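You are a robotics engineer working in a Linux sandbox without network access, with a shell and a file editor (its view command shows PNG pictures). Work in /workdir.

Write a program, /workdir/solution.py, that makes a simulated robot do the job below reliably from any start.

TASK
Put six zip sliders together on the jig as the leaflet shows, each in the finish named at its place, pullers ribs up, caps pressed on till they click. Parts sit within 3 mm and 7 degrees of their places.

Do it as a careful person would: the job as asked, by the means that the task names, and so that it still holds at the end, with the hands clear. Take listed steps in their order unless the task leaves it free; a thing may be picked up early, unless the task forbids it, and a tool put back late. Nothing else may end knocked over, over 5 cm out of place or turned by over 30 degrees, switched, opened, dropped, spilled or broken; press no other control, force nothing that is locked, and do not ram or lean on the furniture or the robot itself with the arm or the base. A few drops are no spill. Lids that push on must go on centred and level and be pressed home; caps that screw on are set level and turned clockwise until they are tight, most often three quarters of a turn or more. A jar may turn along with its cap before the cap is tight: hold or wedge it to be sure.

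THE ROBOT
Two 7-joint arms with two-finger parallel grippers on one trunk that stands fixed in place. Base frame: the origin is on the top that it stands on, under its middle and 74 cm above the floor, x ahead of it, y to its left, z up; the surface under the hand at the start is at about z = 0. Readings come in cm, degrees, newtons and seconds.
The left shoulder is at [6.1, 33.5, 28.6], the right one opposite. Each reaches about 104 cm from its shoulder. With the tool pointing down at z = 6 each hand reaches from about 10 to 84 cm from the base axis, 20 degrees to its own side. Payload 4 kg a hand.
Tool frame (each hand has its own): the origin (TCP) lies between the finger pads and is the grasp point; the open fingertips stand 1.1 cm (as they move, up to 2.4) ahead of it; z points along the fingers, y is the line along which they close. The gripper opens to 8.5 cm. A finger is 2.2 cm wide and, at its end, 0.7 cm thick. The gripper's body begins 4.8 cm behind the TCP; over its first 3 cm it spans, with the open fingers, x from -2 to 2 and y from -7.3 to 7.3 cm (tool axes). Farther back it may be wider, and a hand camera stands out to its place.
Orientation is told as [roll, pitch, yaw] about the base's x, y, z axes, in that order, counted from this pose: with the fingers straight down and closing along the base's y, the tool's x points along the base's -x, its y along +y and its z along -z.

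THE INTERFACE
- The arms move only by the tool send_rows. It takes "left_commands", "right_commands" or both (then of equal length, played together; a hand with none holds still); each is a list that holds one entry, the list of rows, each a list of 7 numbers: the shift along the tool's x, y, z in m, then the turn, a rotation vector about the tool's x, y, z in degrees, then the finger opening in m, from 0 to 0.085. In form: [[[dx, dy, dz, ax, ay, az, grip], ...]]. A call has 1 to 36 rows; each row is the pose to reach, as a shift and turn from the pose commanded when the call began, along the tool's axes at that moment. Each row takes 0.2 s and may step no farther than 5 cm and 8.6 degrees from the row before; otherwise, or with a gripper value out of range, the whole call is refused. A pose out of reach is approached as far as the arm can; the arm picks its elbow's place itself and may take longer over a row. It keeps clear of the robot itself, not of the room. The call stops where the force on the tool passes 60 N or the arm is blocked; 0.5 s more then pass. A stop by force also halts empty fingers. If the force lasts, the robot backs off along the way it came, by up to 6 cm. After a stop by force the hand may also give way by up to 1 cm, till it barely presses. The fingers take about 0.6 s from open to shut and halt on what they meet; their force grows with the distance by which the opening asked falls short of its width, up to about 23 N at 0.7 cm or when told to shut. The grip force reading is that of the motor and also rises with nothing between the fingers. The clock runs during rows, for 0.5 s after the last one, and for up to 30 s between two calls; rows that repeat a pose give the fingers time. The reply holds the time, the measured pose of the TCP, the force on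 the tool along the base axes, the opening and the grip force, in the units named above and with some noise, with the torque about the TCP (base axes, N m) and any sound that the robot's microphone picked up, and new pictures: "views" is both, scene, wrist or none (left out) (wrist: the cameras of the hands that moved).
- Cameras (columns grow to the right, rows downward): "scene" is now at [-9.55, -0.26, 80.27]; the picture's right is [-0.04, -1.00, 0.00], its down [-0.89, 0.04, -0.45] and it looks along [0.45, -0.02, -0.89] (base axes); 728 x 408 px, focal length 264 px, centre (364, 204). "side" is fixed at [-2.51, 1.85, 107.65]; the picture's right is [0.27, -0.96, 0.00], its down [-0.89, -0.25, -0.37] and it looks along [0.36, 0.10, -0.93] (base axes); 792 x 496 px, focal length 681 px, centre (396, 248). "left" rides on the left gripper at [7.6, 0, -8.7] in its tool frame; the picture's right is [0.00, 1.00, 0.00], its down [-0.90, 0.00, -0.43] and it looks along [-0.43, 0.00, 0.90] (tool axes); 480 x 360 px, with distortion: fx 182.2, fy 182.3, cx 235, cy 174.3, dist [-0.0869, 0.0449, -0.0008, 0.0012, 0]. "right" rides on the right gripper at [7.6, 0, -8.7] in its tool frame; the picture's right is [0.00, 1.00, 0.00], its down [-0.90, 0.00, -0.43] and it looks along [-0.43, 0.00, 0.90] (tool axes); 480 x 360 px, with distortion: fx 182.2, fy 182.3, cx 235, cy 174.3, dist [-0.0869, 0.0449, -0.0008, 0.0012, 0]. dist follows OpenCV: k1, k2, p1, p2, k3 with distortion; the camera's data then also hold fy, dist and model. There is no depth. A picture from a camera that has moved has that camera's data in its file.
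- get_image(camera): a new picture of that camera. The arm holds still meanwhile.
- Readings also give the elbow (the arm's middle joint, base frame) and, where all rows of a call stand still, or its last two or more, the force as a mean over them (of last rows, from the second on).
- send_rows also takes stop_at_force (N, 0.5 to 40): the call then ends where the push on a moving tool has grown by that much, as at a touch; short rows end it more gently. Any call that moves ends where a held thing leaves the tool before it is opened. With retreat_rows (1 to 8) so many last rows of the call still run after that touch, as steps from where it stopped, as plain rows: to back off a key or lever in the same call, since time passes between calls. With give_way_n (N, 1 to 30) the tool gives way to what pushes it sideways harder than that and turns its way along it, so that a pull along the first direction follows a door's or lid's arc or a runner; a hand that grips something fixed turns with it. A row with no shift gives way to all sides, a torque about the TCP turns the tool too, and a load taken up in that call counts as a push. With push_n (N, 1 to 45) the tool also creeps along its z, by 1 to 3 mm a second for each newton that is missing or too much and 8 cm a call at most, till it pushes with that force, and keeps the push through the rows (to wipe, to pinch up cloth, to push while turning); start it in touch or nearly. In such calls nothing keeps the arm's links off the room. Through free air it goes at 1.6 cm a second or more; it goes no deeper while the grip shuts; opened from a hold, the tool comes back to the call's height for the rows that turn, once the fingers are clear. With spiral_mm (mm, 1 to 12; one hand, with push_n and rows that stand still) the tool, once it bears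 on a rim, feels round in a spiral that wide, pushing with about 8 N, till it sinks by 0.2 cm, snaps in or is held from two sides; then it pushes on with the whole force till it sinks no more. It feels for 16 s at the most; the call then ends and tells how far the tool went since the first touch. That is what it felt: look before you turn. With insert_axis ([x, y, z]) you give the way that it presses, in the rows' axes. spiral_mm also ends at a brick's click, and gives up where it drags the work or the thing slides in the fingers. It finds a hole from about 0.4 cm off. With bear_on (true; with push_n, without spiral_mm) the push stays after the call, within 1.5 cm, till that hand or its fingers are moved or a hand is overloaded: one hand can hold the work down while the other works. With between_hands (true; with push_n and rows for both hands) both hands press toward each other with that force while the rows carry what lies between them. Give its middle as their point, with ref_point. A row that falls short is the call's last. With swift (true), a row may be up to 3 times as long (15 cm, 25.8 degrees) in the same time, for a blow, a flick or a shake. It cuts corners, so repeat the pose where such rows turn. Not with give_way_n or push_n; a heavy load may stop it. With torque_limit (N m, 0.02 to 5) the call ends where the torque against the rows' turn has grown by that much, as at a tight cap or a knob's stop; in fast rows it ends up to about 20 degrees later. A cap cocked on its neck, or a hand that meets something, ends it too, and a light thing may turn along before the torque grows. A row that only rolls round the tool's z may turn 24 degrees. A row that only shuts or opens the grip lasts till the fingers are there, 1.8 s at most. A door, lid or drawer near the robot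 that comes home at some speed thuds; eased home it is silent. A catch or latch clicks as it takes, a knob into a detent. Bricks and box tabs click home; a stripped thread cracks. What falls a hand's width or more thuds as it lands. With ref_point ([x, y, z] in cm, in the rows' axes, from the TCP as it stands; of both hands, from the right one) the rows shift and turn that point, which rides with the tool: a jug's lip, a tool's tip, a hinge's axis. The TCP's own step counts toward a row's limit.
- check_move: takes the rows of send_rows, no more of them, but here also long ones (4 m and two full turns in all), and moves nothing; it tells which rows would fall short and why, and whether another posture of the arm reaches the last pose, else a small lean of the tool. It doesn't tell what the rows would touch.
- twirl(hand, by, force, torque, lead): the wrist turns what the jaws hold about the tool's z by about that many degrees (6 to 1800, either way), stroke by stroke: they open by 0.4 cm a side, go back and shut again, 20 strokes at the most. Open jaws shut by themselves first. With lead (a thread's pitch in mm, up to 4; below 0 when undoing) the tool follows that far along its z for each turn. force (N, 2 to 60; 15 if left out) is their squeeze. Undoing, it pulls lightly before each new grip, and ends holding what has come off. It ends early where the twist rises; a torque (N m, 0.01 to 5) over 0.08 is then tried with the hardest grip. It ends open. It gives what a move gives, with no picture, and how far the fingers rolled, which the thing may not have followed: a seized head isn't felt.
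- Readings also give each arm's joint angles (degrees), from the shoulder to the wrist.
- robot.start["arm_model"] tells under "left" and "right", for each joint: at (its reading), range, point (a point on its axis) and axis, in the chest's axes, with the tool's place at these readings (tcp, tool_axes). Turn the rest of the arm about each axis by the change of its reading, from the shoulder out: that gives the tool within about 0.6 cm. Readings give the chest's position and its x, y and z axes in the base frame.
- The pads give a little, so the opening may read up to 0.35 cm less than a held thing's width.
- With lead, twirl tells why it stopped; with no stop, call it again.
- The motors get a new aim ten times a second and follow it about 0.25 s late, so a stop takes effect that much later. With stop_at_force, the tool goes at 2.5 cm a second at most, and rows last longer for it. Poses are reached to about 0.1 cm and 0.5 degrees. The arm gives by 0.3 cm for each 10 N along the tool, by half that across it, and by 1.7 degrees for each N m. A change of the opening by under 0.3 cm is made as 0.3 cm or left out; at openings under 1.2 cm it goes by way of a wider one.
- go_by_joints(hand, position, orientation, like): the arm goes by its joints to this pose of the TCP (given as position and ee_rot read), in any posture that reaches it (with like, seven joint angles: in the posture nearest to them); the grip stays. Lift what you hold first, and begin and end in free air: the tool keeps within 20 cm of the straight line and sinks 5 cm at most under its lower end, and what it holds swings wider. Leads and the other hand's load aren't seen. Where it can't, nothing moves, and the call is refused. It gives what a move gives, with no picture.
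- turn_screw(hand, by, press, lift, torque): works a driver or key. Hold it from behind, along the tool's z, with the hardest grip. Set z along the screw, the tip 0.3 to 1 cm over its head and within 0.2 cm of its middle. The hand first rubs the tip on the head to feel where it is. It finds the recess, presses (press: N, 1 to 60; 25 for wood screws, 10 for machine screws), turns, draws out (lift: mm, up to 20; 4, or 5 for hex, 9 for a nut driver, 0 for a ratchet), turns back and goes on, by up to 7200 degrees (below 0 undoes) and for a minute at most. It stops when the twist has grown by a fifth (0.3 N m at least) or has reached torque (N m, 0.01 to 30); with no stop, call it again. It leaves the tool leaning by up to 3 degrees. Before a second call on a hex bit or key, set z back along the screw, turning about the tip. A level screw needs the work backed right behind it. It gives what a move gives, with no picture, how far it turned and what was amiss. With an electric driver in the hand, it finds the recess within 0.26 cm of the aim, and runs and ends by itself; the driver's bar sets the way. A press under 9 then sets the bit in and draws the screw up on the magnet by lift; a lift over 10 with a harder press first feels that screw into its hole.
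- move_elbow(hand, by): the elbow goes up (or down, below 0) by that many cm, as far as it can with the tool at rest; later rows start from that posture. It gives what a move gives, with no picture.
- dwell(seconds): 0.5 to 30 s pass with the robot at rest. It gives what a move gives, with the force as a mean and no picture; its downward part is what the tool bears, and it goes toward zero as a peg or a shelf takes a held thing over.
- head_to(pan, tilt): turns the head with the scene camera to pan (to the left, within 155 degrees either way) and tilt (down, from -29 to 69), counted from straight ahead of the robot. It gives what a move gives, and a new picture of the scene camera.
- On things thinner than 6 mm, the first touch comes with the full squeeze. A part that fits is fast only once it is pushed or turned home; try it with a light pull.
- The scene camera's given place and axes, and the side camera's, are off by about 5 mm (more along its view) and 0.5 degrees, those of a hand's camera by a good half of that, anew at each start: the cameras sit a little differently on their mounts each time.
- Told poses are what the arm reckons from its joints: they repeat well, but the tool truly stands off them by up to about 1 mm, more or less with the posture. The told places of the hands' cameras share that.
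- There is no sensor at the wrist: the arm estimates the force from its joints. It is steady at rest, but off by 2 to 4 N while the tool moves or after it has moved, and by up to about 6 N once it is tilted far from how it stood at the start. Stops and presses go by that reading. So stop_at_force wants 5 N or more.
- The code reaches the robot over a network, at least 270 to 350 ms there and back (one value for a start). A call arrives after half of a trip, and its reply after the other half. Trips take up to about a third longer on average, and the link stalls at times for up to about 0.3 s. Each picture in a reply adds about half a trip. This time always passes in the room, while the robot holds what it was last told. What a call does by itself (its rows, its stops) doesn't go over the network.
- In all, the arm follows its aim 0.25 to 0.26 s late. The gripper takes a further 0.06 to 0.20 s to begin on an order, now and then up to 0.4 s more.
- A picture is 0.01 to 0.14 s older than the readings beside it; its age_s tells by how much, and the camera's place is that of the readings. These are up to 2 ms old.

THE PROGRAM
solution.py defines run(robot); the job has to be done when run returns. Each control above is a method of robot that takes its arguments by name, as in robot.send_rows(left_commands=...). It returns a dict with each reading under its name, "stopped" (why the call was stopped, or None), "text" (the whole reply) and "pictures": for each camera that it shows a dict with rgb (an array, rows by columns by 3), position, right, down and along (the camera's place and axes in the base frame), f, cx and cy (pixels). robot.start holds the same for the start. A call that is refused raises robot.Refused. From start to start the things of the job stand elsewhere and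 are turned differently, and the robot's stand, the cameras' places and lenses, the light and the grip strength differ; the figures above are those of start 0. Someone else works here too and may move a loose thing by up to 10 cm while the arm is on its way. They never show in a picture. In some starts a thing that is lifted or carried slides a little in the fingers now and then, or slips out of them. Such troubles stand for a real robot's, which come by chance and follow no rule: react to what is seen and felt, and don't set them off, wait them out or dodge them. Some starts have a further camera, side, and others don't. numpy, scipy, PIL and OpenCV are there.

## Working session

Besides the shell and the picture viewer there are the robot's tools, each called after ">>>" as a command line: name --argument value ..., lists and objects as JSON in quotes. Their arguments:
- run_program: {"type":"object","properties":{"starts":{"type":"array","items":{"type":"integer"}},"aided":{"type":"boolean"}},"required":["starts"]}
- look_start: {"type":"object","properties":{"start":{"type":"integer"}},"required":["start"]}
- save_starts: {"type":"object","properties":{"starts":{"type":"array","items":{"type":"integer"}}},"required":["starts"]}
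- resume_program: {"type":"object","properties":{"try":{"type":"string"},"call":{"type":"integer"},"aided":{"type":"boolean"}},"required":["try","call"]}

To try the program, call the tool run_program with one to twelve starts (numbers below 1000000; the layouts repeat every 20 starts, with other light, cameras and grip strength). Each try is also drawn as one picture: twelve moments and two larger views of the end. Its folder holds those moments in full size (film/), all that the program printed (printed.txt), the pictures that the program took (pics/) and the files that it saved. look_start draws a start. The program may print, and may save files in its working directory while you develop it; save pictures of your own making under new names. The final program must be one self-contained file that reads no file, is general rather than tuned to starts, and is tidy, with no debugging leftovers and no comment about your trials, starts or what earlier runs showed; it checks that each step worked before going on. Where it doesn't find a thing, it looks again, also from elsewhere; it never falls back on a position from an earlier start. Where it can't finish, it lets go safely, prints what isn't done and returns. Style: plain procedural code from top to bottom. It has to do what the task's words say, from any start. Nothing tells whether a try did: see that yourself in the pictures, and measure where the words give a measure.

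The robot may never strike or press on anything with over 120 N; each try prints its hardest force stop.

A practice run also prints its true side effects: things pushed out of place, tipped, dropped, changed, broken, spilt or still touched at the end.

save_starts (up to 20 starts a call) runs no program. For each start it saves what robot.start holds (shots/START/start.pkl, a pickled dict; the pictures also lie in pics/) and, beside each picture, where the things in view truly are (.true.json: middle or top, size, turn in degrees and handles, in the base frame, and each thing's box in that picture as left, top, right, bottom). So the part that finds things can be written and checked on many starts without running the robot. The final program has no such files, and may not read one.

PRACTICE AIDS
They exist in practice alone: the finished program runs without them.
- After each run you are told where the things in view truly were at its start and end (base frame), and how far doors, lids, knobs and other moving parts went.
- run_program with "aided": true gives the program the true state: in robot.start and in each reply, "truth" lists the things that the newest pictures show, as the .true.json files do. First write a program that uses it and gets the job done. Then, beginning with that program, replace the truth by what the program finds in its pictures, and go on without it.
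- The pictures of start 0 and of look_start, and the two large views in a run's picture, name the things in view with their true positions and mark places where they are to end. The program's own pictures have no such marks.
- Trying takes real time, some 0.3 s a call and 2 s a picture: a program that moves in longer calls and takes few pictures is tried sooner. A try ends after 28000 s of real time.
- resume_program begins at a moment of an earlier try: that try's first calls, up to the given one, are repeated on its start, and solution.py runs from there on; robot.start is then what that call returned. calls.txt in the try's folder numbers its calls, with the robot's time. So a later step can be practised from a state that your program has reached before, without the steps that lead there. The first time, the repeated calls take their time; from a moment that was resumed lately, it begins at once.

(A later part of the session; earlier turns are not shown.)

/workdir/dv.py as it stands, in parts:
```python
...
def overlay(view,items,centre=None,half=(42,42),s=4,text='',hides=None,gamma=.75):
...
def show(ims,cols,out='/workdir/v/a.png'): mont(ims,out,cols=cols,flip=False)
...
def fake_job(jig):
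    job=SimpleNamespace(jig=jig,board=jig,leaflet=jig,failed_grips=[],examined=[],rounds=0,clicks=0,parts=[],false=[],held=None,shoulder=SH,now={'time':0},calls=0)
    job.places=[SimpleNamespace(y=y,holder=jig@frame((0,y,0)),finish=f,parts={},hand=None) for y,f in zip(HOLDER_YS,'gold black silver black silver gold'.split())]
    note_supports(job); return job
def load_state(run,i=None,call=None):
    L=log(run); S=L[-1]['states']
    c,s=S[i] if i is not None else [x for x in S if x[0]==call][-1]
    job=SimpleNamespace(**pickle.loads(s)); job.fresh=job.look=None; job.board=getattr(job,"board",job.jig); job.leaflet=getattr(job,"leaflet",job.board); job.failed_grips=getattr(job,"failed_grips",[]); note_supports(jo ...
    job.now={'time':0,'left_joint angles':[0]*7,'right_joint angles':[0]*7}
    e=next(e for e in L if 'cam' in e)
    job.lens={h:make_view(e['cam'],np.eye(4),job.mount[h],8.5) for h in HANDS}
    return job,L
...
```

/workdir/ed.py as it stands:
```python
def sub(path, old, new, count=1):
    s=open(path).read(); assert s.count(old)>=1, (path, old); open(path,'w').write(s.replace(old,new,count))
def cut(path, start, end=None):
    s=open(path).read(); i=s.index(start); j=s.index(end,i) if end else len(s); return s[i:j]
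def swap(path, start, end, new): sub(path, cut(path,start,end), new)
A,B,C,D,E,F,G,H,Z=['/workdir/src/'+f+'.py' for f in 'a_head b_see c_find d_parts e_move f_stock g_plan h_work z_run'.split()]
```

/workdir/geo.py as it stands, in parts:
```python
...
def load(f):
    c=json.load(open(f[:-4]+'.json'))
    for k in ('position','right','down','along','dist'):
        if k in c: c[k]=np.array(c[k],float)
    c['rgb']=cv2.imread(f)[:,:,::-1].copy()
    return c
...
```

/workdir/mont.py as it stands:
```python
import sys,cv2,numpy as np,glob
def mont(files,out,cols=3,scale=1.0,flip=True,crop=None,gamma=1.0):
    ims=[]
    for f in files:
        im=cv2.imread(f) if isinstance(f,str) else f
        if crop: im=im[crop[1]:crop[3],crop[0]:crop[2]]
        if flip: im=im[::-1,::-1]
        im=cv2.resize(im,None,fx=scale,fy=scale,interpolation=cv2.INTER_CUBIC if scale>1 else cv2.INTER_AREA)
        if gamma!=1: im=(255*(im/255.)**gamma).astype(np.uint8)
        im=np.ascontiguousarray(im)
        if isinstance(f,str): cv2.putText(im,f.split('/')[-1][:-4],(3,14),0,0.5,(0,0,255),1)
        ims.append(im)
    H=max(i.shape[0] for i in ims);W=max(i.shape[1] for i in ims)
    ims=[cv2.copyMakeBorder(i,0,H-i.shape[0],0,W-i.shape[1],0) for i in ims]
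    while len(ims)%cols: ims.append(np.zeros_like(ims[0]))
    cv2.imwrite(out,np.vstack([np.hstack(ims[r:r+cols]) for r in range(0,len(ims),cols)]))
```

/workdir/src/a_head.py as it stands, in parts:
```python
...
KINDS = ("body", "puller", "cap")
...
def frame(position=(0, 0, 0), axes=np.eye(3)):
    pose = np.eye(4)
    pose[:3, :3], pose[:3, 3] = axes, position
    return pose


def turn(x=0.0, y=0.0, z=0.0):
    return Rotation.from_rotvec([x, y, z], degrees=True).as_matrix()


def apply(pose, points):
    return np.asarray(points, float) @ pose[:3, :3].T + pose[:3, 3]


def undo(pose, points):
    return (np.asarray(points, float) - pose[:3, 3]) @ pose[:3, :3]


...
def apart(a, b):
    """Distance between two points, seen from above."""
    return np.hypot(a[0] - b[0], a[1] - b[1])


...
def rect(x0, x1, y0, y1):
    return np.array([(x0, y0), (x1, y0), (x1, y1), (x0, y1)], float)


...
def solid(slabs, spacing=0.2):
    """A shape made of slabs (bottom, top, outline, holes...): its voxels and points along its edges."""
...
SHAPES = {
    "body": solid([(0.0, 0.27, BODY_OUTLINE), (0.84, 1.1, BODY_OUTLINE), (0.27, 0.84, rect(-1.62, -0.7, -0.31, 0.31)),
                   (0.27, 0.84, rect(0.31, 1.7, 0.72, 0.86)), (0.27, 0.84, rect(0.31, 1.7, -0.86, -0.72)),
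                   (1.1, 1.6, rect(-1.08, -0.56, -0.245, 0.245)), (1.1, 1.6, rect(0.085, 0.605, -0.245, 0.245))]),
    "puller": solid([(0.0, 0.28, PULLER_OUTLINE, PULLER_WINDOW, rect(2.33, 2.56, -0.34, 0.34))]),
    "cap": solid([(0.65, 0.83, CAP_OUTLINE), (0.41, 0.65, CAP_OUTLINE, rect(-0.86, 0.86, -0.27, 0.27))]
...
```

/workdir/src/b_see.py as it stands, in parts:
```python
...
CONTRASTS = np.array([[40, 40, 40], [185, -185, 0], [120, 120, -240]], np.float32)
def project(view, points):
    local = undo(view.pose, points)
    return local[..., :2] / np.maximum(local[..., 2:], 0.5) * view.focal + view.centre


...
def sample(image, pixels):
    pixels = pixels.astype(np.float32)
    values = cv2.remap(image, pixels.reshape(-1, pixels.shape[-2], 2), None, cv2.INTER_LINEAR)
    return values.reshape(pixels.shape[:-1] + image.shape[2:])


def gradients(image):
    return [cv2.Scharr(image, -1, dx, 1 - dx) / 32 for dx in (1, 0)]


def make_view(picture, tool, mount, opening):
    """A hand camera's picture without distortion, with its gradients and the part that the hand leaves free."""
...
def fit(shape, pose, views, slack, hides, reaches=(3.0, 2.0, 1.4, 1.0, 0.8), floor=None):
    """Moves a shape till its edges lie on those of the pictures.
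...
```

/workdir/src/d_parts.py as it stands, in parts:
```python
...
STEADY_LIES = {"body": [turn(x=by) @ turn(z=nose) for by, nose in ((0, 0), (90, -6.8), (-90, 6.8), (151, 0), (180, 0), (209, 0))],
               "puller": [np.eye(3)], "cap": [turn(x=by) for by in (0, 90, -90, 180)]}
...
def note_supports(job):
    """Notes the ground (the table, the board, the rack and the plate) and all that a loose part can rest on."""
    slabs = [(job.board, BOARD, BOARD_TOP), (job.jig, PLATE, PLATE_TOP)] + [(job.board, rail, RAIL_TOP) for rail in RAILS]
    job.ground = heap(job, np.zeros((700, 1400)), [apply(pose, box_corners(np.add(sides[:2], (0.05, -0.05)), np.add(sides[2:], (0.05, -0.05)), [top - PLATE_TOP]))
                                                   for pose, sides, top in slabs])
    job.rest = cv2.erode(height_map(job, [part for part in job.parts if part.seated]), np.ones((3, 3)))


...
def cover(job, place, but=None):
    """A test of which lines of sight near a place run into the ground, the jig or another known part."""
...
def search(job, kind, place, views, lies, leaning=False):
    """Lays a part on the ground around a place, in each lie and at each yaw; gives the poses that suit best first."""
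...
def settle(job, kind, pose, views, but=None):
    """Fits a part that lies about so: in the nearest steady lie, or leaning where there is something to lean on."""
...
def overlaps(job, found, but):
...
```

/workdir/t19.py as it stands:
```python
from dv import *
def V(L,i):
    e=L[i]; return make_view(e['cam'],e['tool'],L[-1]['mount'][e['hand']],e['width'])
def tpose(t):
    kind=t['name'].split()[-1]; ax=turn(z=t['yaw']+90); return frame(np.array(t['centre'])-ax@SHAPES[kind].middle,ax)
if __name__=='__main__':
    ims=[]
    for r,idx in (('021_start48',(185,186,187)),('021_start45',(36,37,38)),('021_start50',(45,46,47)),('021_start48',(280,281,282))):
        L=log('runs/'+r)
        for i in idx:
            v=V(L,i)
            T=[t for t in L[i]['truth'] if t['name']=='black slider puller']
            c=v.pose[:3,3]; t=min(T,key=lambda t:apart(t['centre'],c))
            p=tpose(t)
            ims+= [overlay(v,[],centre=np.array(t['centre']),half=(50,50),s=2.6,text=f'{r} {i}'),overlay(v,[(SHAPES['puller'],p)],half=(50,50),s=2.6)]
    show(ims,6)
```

```bash
cd /workdir && cat > bm5.py <<'EOF'
"""bm5.py 'python overrides' : scores of true parts and of false spots"""
import sys,collections
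exec(open('t19.py').read().split("if __name__")[0].replace("from dv import *",open('dv.py').read()))
FILES=sorted(glob.glob('bench/*.pkl'))
def job_for(c,skip=None):
    job=fake_job(c['jig'])
    for t in c['truth']:
        if t['tilt']<=5 and t is not skip:
            k=t['name'].split()[-1]; p=tpose(t); x,y,z=undo(c['jig'],t['centre'])
            seated=abs(y)<15 and abs(x-{'body':-1.75,'puller':.9,'cap':-2}[k])<.4 and z>.7
            if skip and seated and KINDS.index(k)>KINDS.index(skip['name'].split()[-1]) and apart(t['centre'],skip['centre'])<3.5: seated=False
            job.parts.append(SimpleNamespace(kind=k,pose=p,seated=seated,finish=t['name'].split()[0]))
    note_supports(job); return job
def target(c): return np.mean([(p[1]@p[2])[:3,3] for p in c['pics']],0)
def evaluate(name,neg=True,kinds=KINDS,every=1):
    R=collections.defaultdict(list); N=collections.defaultdict(list); rng=np.random.default_rng(0); t0=time.time()
    for ci,fn in list(enumerate(FILES))[::every]:
        c=pickle.load(open(fn,'rb')); tg=target(c)
        pos=[t for t in c['truth'] if t['tilt']<4 and apart(t['centre'],tg)<3.6 and t['name'].split()[-1] in kinds]
        negs=[w for w in c['what'] if w[0]=='examine' and min(apart(t['centre'],w[1:3]) for t in c['truth'])>4.2 and (w[3]=='None' or abs(undo(c['jig'],(w[1],w[2],0))[0]+8)<1)][:1] if neg else []
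        if not pos and not negs: continue
        views=[make_view(*p) for p in c['pics']]
        for t in pos:
            kind=t['name'].split()[-1]; job=job_for(c,t); true=tpose(t); x,y,z=undo(c['jig'],t['centre'])
            onjig=-3<x<2 and abs(y)<16
            m=apply(true,SHAPES[kind].middle)
            if min(sample(v.free,project(v,m[None]))[0] for v in views)<.9: continue
            start=frame(m+rng.normal(0,(.1,.1,.05)),turn(z=rng.normal(0,2)))@frame(-m)@true
            f=fit(SHAPES[kind],start,views,(0.3,0.3,0.2,2,3,5) if kind=='puller' else (0.3,0.3,0.02,.001,.001,5),cover(job,m))
            e=(apply(f.pose,SHAPES[kind].middle)-m)
            R[(kind,'black' if 'black' in t['name'] else 'light','jig' if onjig else 'loose')].append((f.score/3,np.mean(f.shares),*e,ci))
        for w in negs:
            job=job_for(c); spot=np.array([w[1],w[2],1.3])
            for kind in kinds:
                if kind=='puller' and ci%3: continue
                fs=[settle(job,kind,p,views) for p in search(job,kind,spot,views,STEADY_LIES[kind][:1])[:2]]
                fs=[f for f in fs if not overlaps(job,f,None)]
                if fs: f=max(fs,key=lambda f:f.score); N[kind].append((f.score,np.mean(f.shares),ci))
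    print('==',name,'%.0fs'%(time.time()-t0))
    for k in sorted(R):
        a=np.array(R[k]); e=a[:,2:5]-np.median(a[:,2:5],0)
        print('%-18s n%3d score %s share %s bias %s sd %s max %s'%(' '.join(k),len(a),np.percentile(a[:,0],(0,10,50)),np.percentile(a[:,1],(0,10,50)),np.median(a[:,2:5],0),e.std(0),np.abs(e).max(0)))
    for k in N:
        a=np.array(N[k]); o=np.argsort(-a[:,0])[:5]; print('neg',k,len(a),'score',np.percentile(a[:,0],(50,80)),a[o,0],'share',a[o,1],a[o,2].astype(int))
    sys.stdout.flush()
    return R,N
_mv=make_view
def wide(sd,k=20,sigma=.7,C=None):
    C=CONTRASTS if C is None else C
    def mv(picture,tool,mount,opening):
        v=_mv(picture,tool,mount,opening); im=v.rgb+np.float32(k); den=cv2.GaussianBlur(im,(0,0),sd)
        v.du,v.dv=[(g/den)@C.T for g in gradients(cv2.GaussianBlur(im,(0,0),sigma))]
        v.grain=1+1.8*np.median(np.linalg.norm(v.du,axis=2)); return v
    globals()['make_view']=mv
exec(sys.argv[1])
EOF
(python bm5.py "evaluate('now')" > v/b0.txt 2>&1 &); python bm5.py "wide(6);evaluate('wide6')" > v/b1.txt 2>&1; sleep 3; cat v/b0.txt v/b1.txt
```

```text
== now 84s
body black jig     n 62 score [2.59 3.26 4.24] share [0.38 0.45 0.53] bias [-0.01 -0.01 -0.02] sd [0.07 0.06 0.05] max [0.17 0.14 0.15]
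body black loose   n 32 score [3.94 4.96 6.69] share [0.43 0.51 0.59] bias [-0.01 -0.03 -0.03] sd [0.06 0.06 0.03] max [0.15 0.12 0.07]
body light jig     n124 score [2.96 4.28 5.55] share [0.46 0.59 0.67] bias [-0.03  0.02 -0.01] sd [0.06 0.07 0.04] max [0.16 0.17 0.14]
body light loose   n 71 score [4.58 5.84 7.48] share [0.49 0.6  0.66] bias [-0.01 -0.01 -0.01] sd [0.06 0.06 0.04] max [0.12 0.17 0.11]
cap black jig      n  3 score [0.75 0.76 0.81] share [0.37 0.37 0.37] bias [-0.03  0.05  0.02] sd [0.03 0.07 0.04] max [0.04 0.15 0.06]
cap black loose    n 28 score [1.03 1.32 1.91] share [0.33 0.37 0.46] bias [-0.02  0.02  0.  ] sd [0.06 0.04 0.06] max [0.16 0.12 0.19]
cap light jig      n  4 score [1.24 1.3  1.49] share [0.29 0.32 0.41] bias [-0.1  -0.05  0.02] sd [0.09 0.04 0.04] max [0.15 0.06 0.08]
cap light loose    n 20 score [1.68 2.3  2.6 ] share [0.44 0.49 0.56] bias [-0.03  0.02 -0.03] sd [0.06 0.06 0.05] max [0.11 0.12 0.09]
puller black jig   n 29 score [3.19 4.13 6.83] share [0.39 0.45 0.52] bias [-0.02 -0.01 -0.15] sd [0.1  0.06 0.09] max [0.32 0.14 0.28]
puller black loose n 14 score [6.62 6.67 7.19] share [0.53 0.54 0.56] bias [ 0.    0.01 -0.12] sd [0.03 0.08 0.03] max [0.06 0.16 0.09]
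puller light jig   n 58 score [3.23 6.68 8.77] share [0.41 0.56 0.66] bias [-0.01 -0.   -0.09] sd [0.05 0.06 0.06] max [0.19 0.16 0.16]
puller light loose n 35 score [5.43 6.08 8.76] share [0.53 0.55 0.68] bias [ 0.01 -0.02 -0.03] sd [0.04 0.07 0.07] max [0.1  0.15 0.15]
neg body 94 score [-1.33 -0.74] [ 0.67  0.07  0.02 -0.04 -0.17] share [0.39 0.21 0.23 0.17 0.29] [ 40  82  58 312 406]
neg puller 34 score [0.52 1.32] [3.72 1.96 1.79 1.77 1.73] share [0.78 0.41 0.36 0.39 0.4 ] [ 36 414  39  69 132]
neg cap 94 score [0.31 0.79] [2.84 2.59 2.46 1.98 1.91] share [0.55 0.48 0.46 0.57 0.55] [332 457 123 101  77]
== wide6 95s
body black jig     n 62 score [2.32 3.05 3.98] share [0.38 0.45 0.53] bias [-0.01 -0.01 -0.02] sd [0.07 0.06 0.05] max [0.15 0.13 0.15]
body black loose   n 32 score [3.98 5.13 6.25] share [0.46 0.49 0.6 ] bias [-0.   -0.03 -0.03] sd [0.06 0.06 0.03] max [0.15 0.12 0.07]
body light jig     n124 score [3.22 4.11 5.11] share [0.49 0.58 0.64] bias [-0.02  0.01 -0.01] sd [0.06 0.06 0.04] max [0.14 0.17 0.14]
body light loose   n 71 score [4.81 6.32 7.44] share [0.51 0.57 0.65] bias [-0.01 -0.01 -0.03] sd [0.06 0.06 0.04] max [0.13 0.17 0.09]
cap black jig      n  3 score [0.64 0.65 0.7 ] share [0.34 0.34 0.35] bias [-0.02  0.05  0.02] sd [0.03 0.07 0.03] max [0.04 0.16 0.06]
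cap black loose    n 28 score [0.92 1.3  2.  ] share [0.33 0.39 0.49] bias [-0.02  0.02  0.  ] sd [0.05 0.04 0.06] max [0.12 0.11 0.19]
cap light jig      n  4 score [1.18 1.24 1.39] share [0.29 0.31 0.38] bias [-0.09 -0.05  0.02] sd [0.1  0.04 0.04] max [0.17 0.06 0.08]
cap light loose    n 20 score [1.7  2.04 2.61] share [0.42 0.44 0.53] bias [-0.03  0.03 -0.03] sd [0.06 0.06 0.05] max [0.11 0.11 0.09]
puller black jig   n 29 score [3.32 4.17 6.78] share [0.39 0.45 0.53] bias [-0.02 -0.01 -0.15] sd [0.1  0.05 0.1 ] max [0.32 0.13 0.36]
puller black loose n 14 score [6.47 6.6  7.1 ] share [0.53 0.54 0.56] bias [ 0.01  0.01 -0.1 ] sd [0.03 0.08 0.03] max [0.05 0.15 0.08]
puller light jig   n 58 score [2.97 7.87 9.61] share [0.4  0.6  0.66] bias [-0.01 -0.   -0.11] sd [0.05 0.06 0.06] max [0.15 0.16 0.15]
puller light loose n 35 score [ 8.19  9.07 10.72] share [0.64 0.65 0.71] bias [ 0.02  0.   -0.04] sd [0.04 0.07 0.06] max [0.09 0.16 0.15]
neg body 94 score [-1.36 -0.78] [ 0.7   0.15 -0.07 -0.11 -0.23] share [0.39 0.22 0.18 0.24 0.18] [ 40  58 312 411  82]
neg puller 35 score [0.34 1.36] [1.86 1.69 1.54 1.48 1.47] share [0.4  0.39 0.41 0.25 0.35] [414  36 201 150 144]
neg cap 94 score [0.24 0.76] [2.87 2.52 2.13 1.7  1.68] share [0.51 0.43 0.39 0.56 0.53] [332 457 123 101  77]
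```

```bash
cd /workdir && cat > t25.py <<'EOF'
import sys
sys.argv=['','pass']
exec(open('bm5.py').read())
R,N=evaluate('caps',neg=False,kinds=['cap'])
rows=sorted(R[('cap','black','loose')],key=lambda r:r[1])
ims=[]
for r in rows[:4]+rows[-1:]+sorted(R[('cap','light','loose')],key=lambda r:r[1])[:1]:
    c=pickle.load(open(FILES[r[-1]],'rb')); views=[make_view(*p) for p in c['pics']]; tg=target(c)
    t=min([t for t in c['truth'] if 'cap' in t['name']],key=lambda t:apart(t['centre'],tg))
    f=fit(SHAPES['cap'],tpose(t),views,(0.3,0.3,0.02,.001,.001,5),nothing)
    for v,s in zip(views,f.shares):
        ims+=[overlay(v,[],centre=np.array(t['centre']),half=(20,20),s=6,text='%d %.2f g%.1f'%(r[-1],s,v.grain)),overlay(v,[(SHAPES['cap'],f.pose)],centre=np.array(t['centre']),half=(20,20),s=6)]
show(ims,6)
EOF
python t25.py
```

```text
== caps 4s
cap black jig      n  3 score [0.76 0.83 1.15] share [0.36 0.36 0.4 ] bias [-0.03  0.08  0.02] sd [0.01 0.09 0.02] max [0.01 0.18 0.04]
cap black loose    n 28 score [1.02 1.38 1.98] share [0.34 0.37 0.47] bias [-0.03  0.02 -0.01] sd [0.05 0.04 0.05] max [0.11 0.11 0.1 ]
cap light jig      n  4 score [0.9  1.13 1.79] share [0.24 0.28 0.4 ] bias [-0.   -0.04 -0.03] sd [0.04 0.07 0.04] max [0.08 0.11 0.09]
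cap light loose    n 20 score [0.84 2.15 2.58] share [0.28 0.45 0.55] bias [-0.04  0.04 -0.03] sd [0.06 0.06 0.05] max [0.11 0.14 0.11]
```

View /workdir/v/a.png

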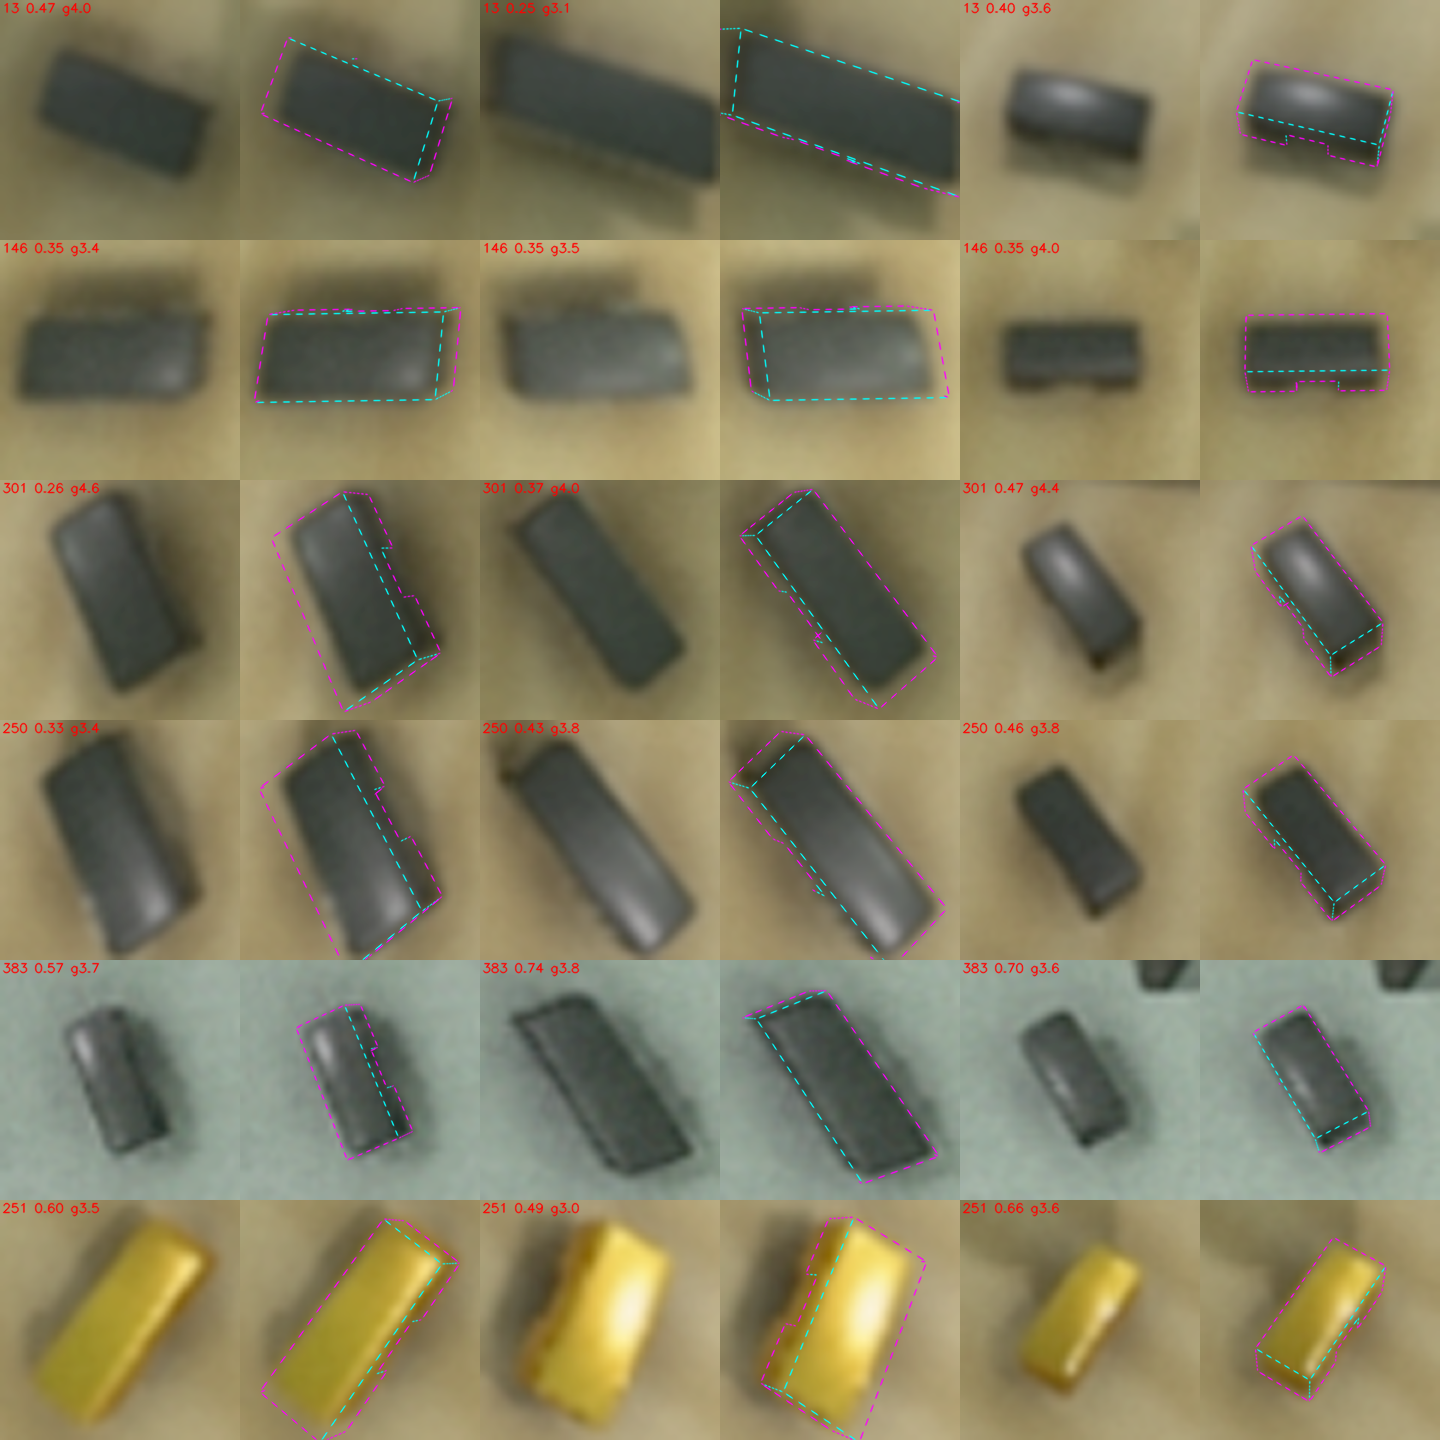

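```bash
cd /workdir && python - <<'EOF'
from ed import *
sub('bm5.py',"exec(sys.argv[1])",'''def lin(g,sd,k=20,sigma=.7,C=None):
    C=CONTRASTS if C is None else C
    def mv(picture,tool,mount,opening):
        v=_mv(picture,tool,mount,opening); im=(v.rgb+np.float32(k))**np.float32(g); den=cv2.GaussianBlur(im,(0,0),sd)*np.float32(g)
        v.du,v.dv=[(d/den)@C.T for d in gradients(cv2.GaussianBlur(im,(0,0),sigma))]
        v.grain=1+1.8*np.median(np.linalg.norm(v.du,axis=2)); return v
    globals()['make_view']=mv
def capshape(L=1.03,W=.44,H=.83,dl=0.,dw=0.):
    O=rect(-L,L,-W,W); T=rect(-L+dl,L-dl,-W+dw,W-dw)
    SHAPES['cap']=solid([(0.65, H, T), (0.41, 0.65, O, rect(-0.86, 0.86, -0.27, 0.27))]
                 + [(0.0, 0.41, rect(*xs, *ys)) for xs in ((-L, -0.31), (0.31, L)) for ys in ((-W, -0.27), (0.27, W))]
                 + [(0.0, 0.41, rect(*xs, -0.3, 0.3)) for xs in ((-L, -0.86), (0.86, L))], 0.15)
exec(sys.argv[1])''')
EOF
(python bm5.py "
for g,sd in ((1.6,4),(2.2,4),(2.2,8),(3,6)): lin(g,sd);evaluate('lin %s %s'%(g,sd),neg=False,kinds=['cap','puller'])" > v/b0.txt 2>&1 &); python bm5.py "
for a in ((1.03,.44,.83),(1.0,.41,.8),(1.0,.41,.76),(.97,.39,.78),(1.03,.44,.74),(1.0,.42,.72)): capshape(*a);evaluate(str(a),neg=False,kinds=['cap'])" > v/b1.txt 2>&1; sleep 50; cat v/b0.txt v/b1.txt | grep -v "cap .* jig"
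```

```text
== lin 1.6 4 20s
cap black loose    n 28 score [0.72 1.52 2.04] share [0.31 0.4  0.51] bias [-0.02  0.03 -0.01] sd [0.05 0.04 0.06] max [0.11 0.11 0.12]
cap light loose    n 20 score [1.79 1.99 2.51] share [0.39 0.41 0.52] bias [-0.04  0.03 -0.02] sd [0.05 0.05 0.04] max [0.1  0.11 0.06]
puller black jig   n 29 score [4.19 4.97 6.65] share [0.43 0.47 0.53] bias [-0.03 -0.03 -0.15] sd [0.07 0.06 0.09] max [0.19 0.17 0.29]
puller black loose n 14 score [6.37 6.51 6.98] share [0.53 0.53 0.56] bias [ 0.01  0.01 -0.1 ] sd [0.03 0.08 0.03] max [0.05 0.15 0.08]
puller light jig   n 58 score [4.77 7.55 9.57] share [0.5  0.57 0.66] bias [-0.01 -0.   -0.12] sd [0.06 0.06 0.06] max [0.24 0.16 0.15]
puller light loose n 35 score [ 8.48  9.29 10.69] share [0.63 0.65 0.7 ] bias [ 0.02  0.   -0.04] sd [0.04 0.07 0.06] max [0.09 0.15 0.15]
== lin 2.2 4 20s
cap black loose    n 28 score [0.67 1.54 2.  ] share [0.3  0.41 0.5 ] bias [-0.01  0.03 -0.01] sd [0.05 0.04 0.05] max [0.11 0.11 0.12]
cap light loose    n 20 score [1.42 1.74 2.45] share [0.31 0.39 0.49] bias [-0.03  0.03 -0.02] sd [0.05 0.05 0.04] max [0.1  0.12 0.06]
puller black jig   n 29 score [3.82 5.4  6.5 ] share [0.41 0.47 0.52] bias [-0.03 -0.03 -0.15] sd [0.07 0.06 0.1 ] max [0.18 0.17 0.3 ]
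puller black loose n 14 score [6.17 6.25 6.67] share [0.52 0.53 0.56] bias [ 0.01  0.01 -0.09] sd [0.03 0.08 0.03] max [0.04 0.15 0.09]
puller light jig   n 58 score [4.5  7.38 9.23] share [0.41 0.56 0.64] bias [-0.01 -0.   -0.14] sd [0.07 0.06 0.06] max [0.27 0.16 0.16]
puller light loose n 35 score [ 8.53  9.14 10.76] share [0.61 0.62 0.69] bias [ 0.03  0.01 -0.06] sd [0.04 0.07 0.06] max [0.08 0.15 0.14]
== lin 2.2 8 22s
cap black loose    n 28 score [0.44 1.46 1.77] share [0.26 0.4  0.5 ] bias [-0.    0.03 -0.01] sd [0.05 0.04 0.05] max [0.11 0.09 0.12]
cap light loose    n 20 score [1.23 1.52 2.17] share [0.26 0.31 0.46] bias [-0.02  0.04 -0.02] sd [0.05 0.06 0.04] max [0.13 0.13 0.07]
puller black jig   n 29 score [3.71 5.49 6.56] share [0.4  0.47 0.52] bias [-0.03 -0.03 -0.15] sd [0.06 0.06 0.1 ] max [0.17 0.18 0.3 ]
puller black loose n 14 score [5.5  5.74 6.13] share [0.51 0.51 0.54] bias [ 0.02  0.01 -0.07] sd [0.03 0.07 0.03] max [0.05 0.15 0.09]
puller light jig   n 58 score [5.25 7.94 9.36] share [0.45 0.58 0.63] bias [-0.01 -0.   -0.15] sd [0.07 0.06 0.06] max [0.29 0.16 0.16]
puller light loose n 35 score [ 8.53  9.37 10.7 ] share [0.59 0.61 0.67] bias [ 0.04  0.01 -0.07] sd [0.03 0.07 0.06] max [0.07 0.15 0.15]
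== (1.03, 0.44, 0.83) 4s
cap black loose    n 28 score [1.02 1.38 1.98] share [0.34 0.37 0.47] bias [-0.03  0.02 -0.01] sd [0.05 0.04 0.05] max [0.11 0.11 0.1 ]
cap light loose    n 20 score [0.84 2.15 2.58] share [0.28 0.45 0.55] bias [-0.04  0.04 -0.03] sd [0.06 0.06 0.05] max [0.11 0.14 0.11]
== (1.0, 0.41, 0.8) 4s
cap black loose    n 28 score [1.37 1.87 2.46] share [0.43 0.49 0.58] bias [-0.01  0.02 -0.01] sd [0.05 0.04 0.05] max [0.12 0.08 0.1 ]
cap light loose    n 20 score [0.99 1.85 2.59] share [0.33 0.51 0.62] bias [-0.02  0.02 -0.02] sd [0.05 0.06 0.05] max [0.12 0.12 0.1 ]
== (1.0, 0.41, 0.76) 4s
cap black loose    n 28 score [0.84 1.19 1.77] share [0.39 0.41 0.51] bias [-0.02  0.02 -0.  ] sd [0.05 0.04 0.05] max [0.13 0.08 0.1 ]
cap light loose    n 20 score [0.71 1.08 1.75] share [0.32 0.41 0.53] bias [-0.02  0.02 -0.02] sd [0.05 0.05 0.05] max [0.12 0.09 0.11]
== (0.97, 0.39, 0.78) 4s
cap black loose    n 28 score [1.82 2.06 2.35] share [0.49 0.53 0.63] bias [0.   0.02 0.  ] sd [0.05 0.05 0.04] max [0.12 0.11 0.1 ]
cap light loose    n 20 score [1.22 1.62 2.3 ] share [0.39 0.47 0.59] bias [-0.02  0.01 -0.02] sd [0.06 0.06 0.05] max [0.13 0.13 0.1 ]
== (1.03, 0.44, 0.74) 4s
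cap black loose    n 28 score [0.74 0.96 1.56] share [0.29 0.33 0.44] bias [-0.02  0.02 -0.  ] sd [0.05 0.04 0.05] max [0.11 0.11 0.1 ]
cap light loose    n 20 score [0.06 1.33 2.11] share [0.22 0.37 0.51] bias [-0.03  0.02 -0.03] sd [0.06 0.05 0.05] max [0.13 0.1  0.12]
== (1.0, 0.42, 0.72) 5s
cap black loose    n 28 score [1.03 1.19 1.7 ] share [0.36 0.37 0.44] bias [-0.01  0.02 -0.  ] sd [0.05 0.04 0.04] max [0.09 0.1  0.09]
cap light loose    n 20 score [0.31 0.91 1.49] share [0.25 0.31 0.45] bias [-0.01  0.02 -0.02] sd [0.05 0.05 0.05] max [0.12 0.08 0.1 ]
```

```bash
cd /workdir && python - <<'EOF'
from ed import *
sub('bm5.py',"exec(sys.argv[1])",'''def polar(c,lim=1.0):
    import inspect
    src=cut_src('def nearest_edges','def motion').replace("    strength = np","    where = where + np.clip(%f * (du * nu + dv * nv)[:, 1:-1, 0], -%f, %f)\\n    strength = np"%(c,lim,lim))
    exec(src,globals())
def cut_src(a,b):
    s=open('src/b_see.py').read(); return s[s.index(a):s.index(b)]
exec(sys.argv[1])''')
sub('bm5.py',"""        print('%-18s n%3d score %s share %s bias %s sd %s max %s'%(' '.join(k),len(a),np.percentile(a[:,0],(0,10,50)),np.percentile(a[:,1],(0,10,50)),np.median(a[:,2:5],0),e.std(0),np.abs(e).max(0)))""",
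"""        if k[0]!='cap' or k[2]!='jig': print('%-18s %s %s'%(' '.join(k),np.percentile(a[:,0],(3,15,50)).round(1),np.percentile(a[:,1],(3,15,50))), 'z %.2f sd %s'%(np.median(a[:,4]),e.std(0)) if k[0]=='puller' else '')""")
EOF
(python bm5.py "
capshape(1.0,.41,.8)
for g,sd,c in ((1,3,0),(1,3,.015),(1,3,.03),(1.3,3,0.01)): lin(g,sd);polar(c);evaluate('lin %s %s %s'%(g,sd,c),neg=False,kinds=['cap','puller'])" > v/b0.txt 2>&1 &); python bm5.py "
capshape(1.0,.41,.8)
for c in (.015,.03): polar(c);evaluate('log %s'%c,neg=False,kinds=['cap','puller'])
for g,sd,c in ((1.6,3,0),(1.6,2,0)): lin(g,sd);polar(c);evaluate('lin %s %s %s'%(g,sd,c),neg=False,kinds=['cap','puller'])" > v/b1.txt 2>&1; sleep 5; cat v/b0.txt v/b1.txt
```

```text
== lin 1 3 0 20s
cap black loose    [1.3 2.  2.5] [0.4  0.52 0.61] 
cap light loose    [2.  2.2 2.6] [0.47 0.54 0.64] 
puller black jig   [4.6 4.9 6.7] [0.44 0.46 0.53] z -0.16 sd [0.08 0.06 0.09]
puller black loose [6.6 6.7 7.1] [0.53 0.54 0.57] z -0.11 sd [0.03 0.08 0.03]
puller light jig   [5.7 7.6 9.1] [0.52 0.59 0.66] z -0.09 sd [0.06 0.06 0.06]
puller light loose [6.9 7.8 9.4] [0.59 0.6  0.69] z -0.04 sd [0.04 0.07 0.07]
== lin 1 3 0.015 20s
cap black loose    [1.4 1.9 2.3] [0.41 0.52 0.6 ] 
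cap light loose    [2.3 2.4 2.6] [0.46 0.52 0.63] 
puller black jig   [4.5 5.6 6.7] [0.43 0.49 0.52] z -0.15 sd [0.06 0.06 0.09]
puller black loose [6.8 7.  7.4] [0.55 0.56 0.59] z -0.08 sd [0.03 0.08 0.03]
puller light jig   [6.  7.9 9.2] [0.51 0.58 0.64] z -0.14 sd [0.06 0.06 0.06]
puller light loose [ 7.4  8.4 10.2] [0.59 0.63 0.67] z -0.07 sd [0.06 0.08 0.06]
== lin 1 3 0.03 19s
cap black loose    [1.2 1.5 2.1] [0.42 0.48 0.56] 
cap light loose    [2.  2.2 2.6] [0.39 0.45 0.59] 
puller black jig   [4.4 5.5 6.3] [0.42 0.49 0.51] z -0.14 sd [0.06 0.06 0.09]
puller black loose [6.5 7.1 7.4] [0.55 0.57 0.59] z -0.04 sd [0.03 0.08 0.03]
puller light jig   [5.4 6.6 8. ] [0.46 0.54 0.6 ] z -0.18 sd [0.06 0.06 0.06]
puller light loose [7.5 8.  8.9] [0.55 0.57 0.63] z -0.10 sd [0.06 0.08 0.06]
== log 0.015 16s
cap black loose    [1.4 2.  2.5] [0.41 0.52 0.61] 
cap light loose    [2.2 2.4 2.6] [0.48 0.54 0.65] 
puller black jig   [4.7 5.5 6.8] [0.44 0.48 0.53] z -0.15 sd [0.06 0.06 0.09]
puller black loose [7.1 7.2 7.6] [0.56 0.56 0.59] z -0.09 sd [0.03 0.08 0.03]
puller light jig   [6.3 8.3 9.4] [0.51 0.6  0.65] z -0.13 sd [0.05 0.06 0.06]
puller light loose [6.5 7.2 9.5] [0.54 0.59 0.68] z -0.06 sd [0.06 0.08 0.06]
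== log 0.03 16s
cap black loose    [1.2 1.5 2.2] [0.42 0.5  0.57] 
cap light loose    [2.1 2.3 2.6] [0.42 0.49 0.63] 
puller black jig   [4.6 5.6 6.5] [0.44 0.49 0.52] z -0.14 sd [0.06 0.06 0.09]
puller black loose [6.9 7.3 7.7] [0.56 0.58 0.6 ] z -0.05 sd [0.03 0.08 0.03]
puller light jig   [6.  7.3 8.6] [0.51 0.57 0.62] z -0.17 sd [0.06 0.06 0.06]
puller light loose [6.7 8.  9.2] [0.56 0.59 0.63] z -0.09 sd [0.07 0.08 0.06]
== lin 1.6 3 0 20s
cap black loose    [1.3 1.9 2.4] [0.4  0.52 0.61] 
cap light loose    [2.2 2.2 2.6] [0.47 0.53 0.63] 
puller black jig   [4.6 5.2 6.7] [0.44 0.47 0.53] z -0.15 sd [0.08 0.06 0.09]
puller black loose [6.4 6.7 7. ] [0.53 0.54 0.56] z -0.10 sd [0.03 0.08 0.03]
puller light jig   [5.7 7.5 9.3] [0.52 0.58 0.65] z -0.10 sd [0.06 0.06 0.06]
puller light loose [ 7.9  8.6 10.3] [0.61 0.63 0.69] z -0.03 sd [0.04 0.07 0.06]
== lin 1.6 2 0 19s
cap black loose    [1.2 1.9 2.4] [0.39 0.5  0.58] 
cap light loose    [1.9 2.1 2.6] [0.47 0.54 0.63] 
puller black jig   [4.5 4.9 6.6] [0.43 0.46 0.52] z -0.15 sd [0.09 0.06 0.09]
puller black loose [6.4 6.4 6.9] [0.52 0.53 0.56] z -0.12 sd [0.03 0.08 0.03]
puller light jig   [5.3 7.1 8.6] [0.49 0.56 0.65] z -0.09 sd [0.06 0.06 0.06]
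puller light loose [5.8 6.7 8.8] [0.53 0.57 0.68] z -0.03 sd [0.04 0.07 0.07]
```

```bash
cd /workdir && sed -n 36,47p runs/024_start46/printed.txt | cut -c1-200; echo; sed -n 110,124p runs/024_start48/printed.txt | cut -c1-200; echo; for s in 43 45 47 49 50; do echo == $s; grep -E "^jig|lost|!!.*stopped|JIG|None$|unpressed|set \([^0]|set \(0\.|set \(0, [^0]|set \(0, 0\.|w 0.0 $" runs/024_start$s/printed.txt | grep -v press\  | cut -c1-110 | paste -sd'|'; done
```

```text
PLAN t359 c114 0 gold body [31.31, 26.21, 1.68] y-160 t0 right w1.7 o3.3 cost 9.1 lean 0 stop [27.14, 7.54, 2.74] y-0 t0
  check 0.05 [0.69]
  shut c118 [29.88, 25.74, 3.45] F [-0.6, -0.1, 0.6] w 1.73 
  !! call 122 right [28.51, 7.51, 4.55] aim [28.6, 7.5, 4.5] stopped in row 4 (right hand): the force on the tool changed by as muc []
  put down c122 [28.51, 7.51, 4.55] F [0.5, -0.7, 2.0] w 1.73 
  again p88 [27.0, 7.5] gold body [27.12, 7.49, 2.66] y0 t0 flat s8.5 tr2.4 [0.87, 0.68, 0.69] [1.6, -0.5] T[g [0.08, 0.01, 0.04] y0 t0]
PLAN t395 c127 0 gold body [27.12, 7.49, 2.66] y0 t0 right w1.7 o3.3 cost 0.4 lean 0 FIT
  holder [-0.02  0.01 -0.  ] [0.47 0.59 0.48]
  check 0.04 [0.65]
  shut c131 [28.67, 7.52, 4.47] F [1.3, 0.1, 1.1] w 1.77 
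  lined up c132 [28.67, 7.53, 4.47] F [1.1, -0.4, 3.6] w 1.77 
  slid short -0.02 c133 [32.54, 7.57, 4.47] F [-4.9, -1.0, 3.6] w 1.77 

  lined up c261 [23.57, -4.36, 4.48] F [0.4, 1.5, 3.4] w 1.76 
  slid short -0.04 c262 [27.53, -4.35, 4.51] F [-4.1, -1.1, 5.4] w 1.76 
  seat p119 body [-0.0, -0.03, -0.0] [-0.0, -0.0, 0.5] s3.6 [0.51, 0.28, 0.5] T[b [0.09, 0.03, 0.0] y0 t0]
  holder [ 0.03 -0.01  0.  ] [0.4  0.53 0.46]
PLAN t744 c268 4 silver body [24.01, 20.28, 1.69] y-128 t0 right w1.7 o3.3 cost 9.3 lean 0 stop [22.17, -9.95, 2.74] y0 t0
  check 0.17 [0.72]
  shut c273 [23.16, 19.12, 3.55] F [0.3, -0.2, 1.2] w 1.72 
  !! call 277 right [23.67, -9.92, 4.57] aim [23.7, -10.0, 4.5] stopped in row 3 (right hand): the force on the tool changed by as muc []
  put down c277 [23.67, -9.92, 4.57] F [0.8, 0.1, 2.3] w 1.72 
  again p123 [22.2, -9.9] silver body [22.12, -9.95, 2.69] y-0 t0 flat s7.9 tr2.2 [0.71, 0.62, 0.73] [0.0, 0.4] T[s [0.08, 0.05, 0.01] y0 t0]
PLAN t781 c282 4 silver body [22.12, -9.95, 2.69] y-0 t0 right w1.7 o3.3 cost 0.3 lean 0 FIT
  holder [-0.01  0.03 -0.  ] [0.52 0.54 0.47]
  check 0.05 [0.73]
  shut c287 [23.63, -9.9, 4.46] F [0.9, -0.2, 1.7] w 1.72 
  lined up c288 [23.64, -9.88, 4.43] F [0.5, 0.2, 4.1] w 1.72 

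== 43
  examine p67 [42.4, 32.5] None|  examine p70 [49.5, -29.3] None|  examine p73 [49.2, 36.1] None|  examine p76 [25.8, 24.1] None|  examine p79 [36.8, 20.3] None|  examine p82 [50.6, 17.3] None|jig [32.75, 3.47, 1.9] leaflet [0.2, 2.0, -0.0] ['g', 'b', 's', 'b', 's', 'g'] t 364.6 missing {('cap', 'black|  again p119 [25.8, 25.1] None|lost silver body [25.8, 25.1, 1.7]|  examine p128 [24.6, 21.3] None|  examine p131 [25.8, 25.1] None|  examine p131 [28.4, 25.1] None|  examine p131 [27.6, 26.9] None|  examine p131 [25.8, 27.7] None|  examine p131 [23.9, 26.9] None|  examine p131 [23.2, 25.1] None|  examine p131 [23.9, 23.2] None|  examine p131 [25.8, 22.5] None|  examine p131 [27.6, 23.2] None|  examine p147 [33.8, 26.9] None|  examine p150 [36.7, -13.1] None|  examine p150 [33.0, -13.3] None|  examine p150 [35.8, -13.3] None|  examine p150 [35.9, -10.5] None|  examine p153 [24.7, -13.3] None|  examine p159 [24.8, -2.1] None|  examine p159 [24.8, 0.7] None|  examine p162 [24.8, 3.5] None|  examine p165 [24.8, 9.1] None|  examine p165 [24.8, 11.9] None|  examine p168 [24.8, 14.7] None|  examine p171 [24.8, 21.3] None|  examine p174 [30.2, -13.3] None|  examine p174 [30.3, -10.5] None|  examine p174 [33.1, -10.5] None|  examine p177 [30.3, -7.7] None|  examine p177 [33.1, -7.7] None|  examine p180 [30.3, -2.1] None|  examine p180 [30.3, 0.7] None|  examine p180 [33.1, -2.1] None|  examine p180 [33.1, 0.7] None|  shut c340 [24.36, -5.63, 4.53] F [1.7, -0.7, 1.6] w 0.0 |  shut c349 [25.2, -5.59, 4.52] F [1.0, -0.7, 1.3] w 0.0 |  shut c359 [25.02, -5.64, 4.59] F [1.1, -0.3, 1.3] w 0.0 |lost silver cap [24.7, -5.7, 2.2]
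== 45
  examine p64 [44.7, -24.3] None|  examine p69 [38.2, 31.2] None|  examine p71 [15.9, -24.5] None|  examine p74 [37.5, 21.4] None|  examine p77 [31.6, -7.8] None|  examine p80 [33.5, 46.2] None|  examine p83 [31.7, 25.4] None|jig [27.74, 8.59, 1.9] leaflet [0.4, -4.0, -0.0] ['g', 'b', 's', 'b', 's', 'g'] t 365.4 missing {('cap', 'silv|  again p106 [32.6, -14.4] None|lost gold cap [32.6, -14.4, 1.3]|  !! call 240 left [41.74, 32.82, 5.72] aim [39.5, 4.9, 5.8] stopped in row 7 (left hand): the held thing left|lost silver body [42.0, 34.9, 4.0]
== 47
jig [32.86, -6.44, 1.9] leaflet [0.3, -0.0, -0.0] ['g', 'b', 's', 'b', 's', 'g'] t 265.0 missing set() 18|  !! call 411 right [30.83, -39.94, 7.87] aim [34.2, -30.9, 7.9] stopped in row 8 (right hand): the held thing|lost black cap [29.4, -43.7, 5.6]|  !! call 439 right [27.27, -6.74, 5.75] aim [27.2, -8.7, 6.5] stopped in row 5 (right hand): the held thing l|lost black cap [27.2, -6.5, 3.6]
== 49
jig [27.79, -1.47, 1.9] leaflet [0.3, -1.8, -0.0] ['g', 'b', 's', 'b', 's', 'g'] t 330.5 missing set() 18|  !! call 271 left [34.84, 23.57, 6.26] aim [37.0, -1.3, 6.2] stopped in row 8 (left hand): the held thing lef|lost gold body [33.0, 25.8, 4.4]|  !! call 287 left [27.63, -20.99, 5.67] aim [23.7, -15.5, 5.7] stopped in row 16 (left hand): the held thing |lost gold body [28.8, -21.0, 3.9]|  !! call 327 left [31.91, 6.95, 7.2] aim [29.1, 6.9, 6.8] stopped in row 12 (left hand): the held thing left |lost black puller [35.0, 6.9, 4.7]|  !! call 506 right [30.96, -26.23, 5.14] aim [22.2, -9.8, 5.9] stopped in row 1 (right hand): the held thing |lost silver cap [30.9, -26.3, 5.6]
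== 50
jig [32.86, -11.42, 1.9] leaflet [0.4, -8.3, -0.0] ['g', 'b', 's', 'b', 's', 'g'] t 257.4 missing set() 18
```

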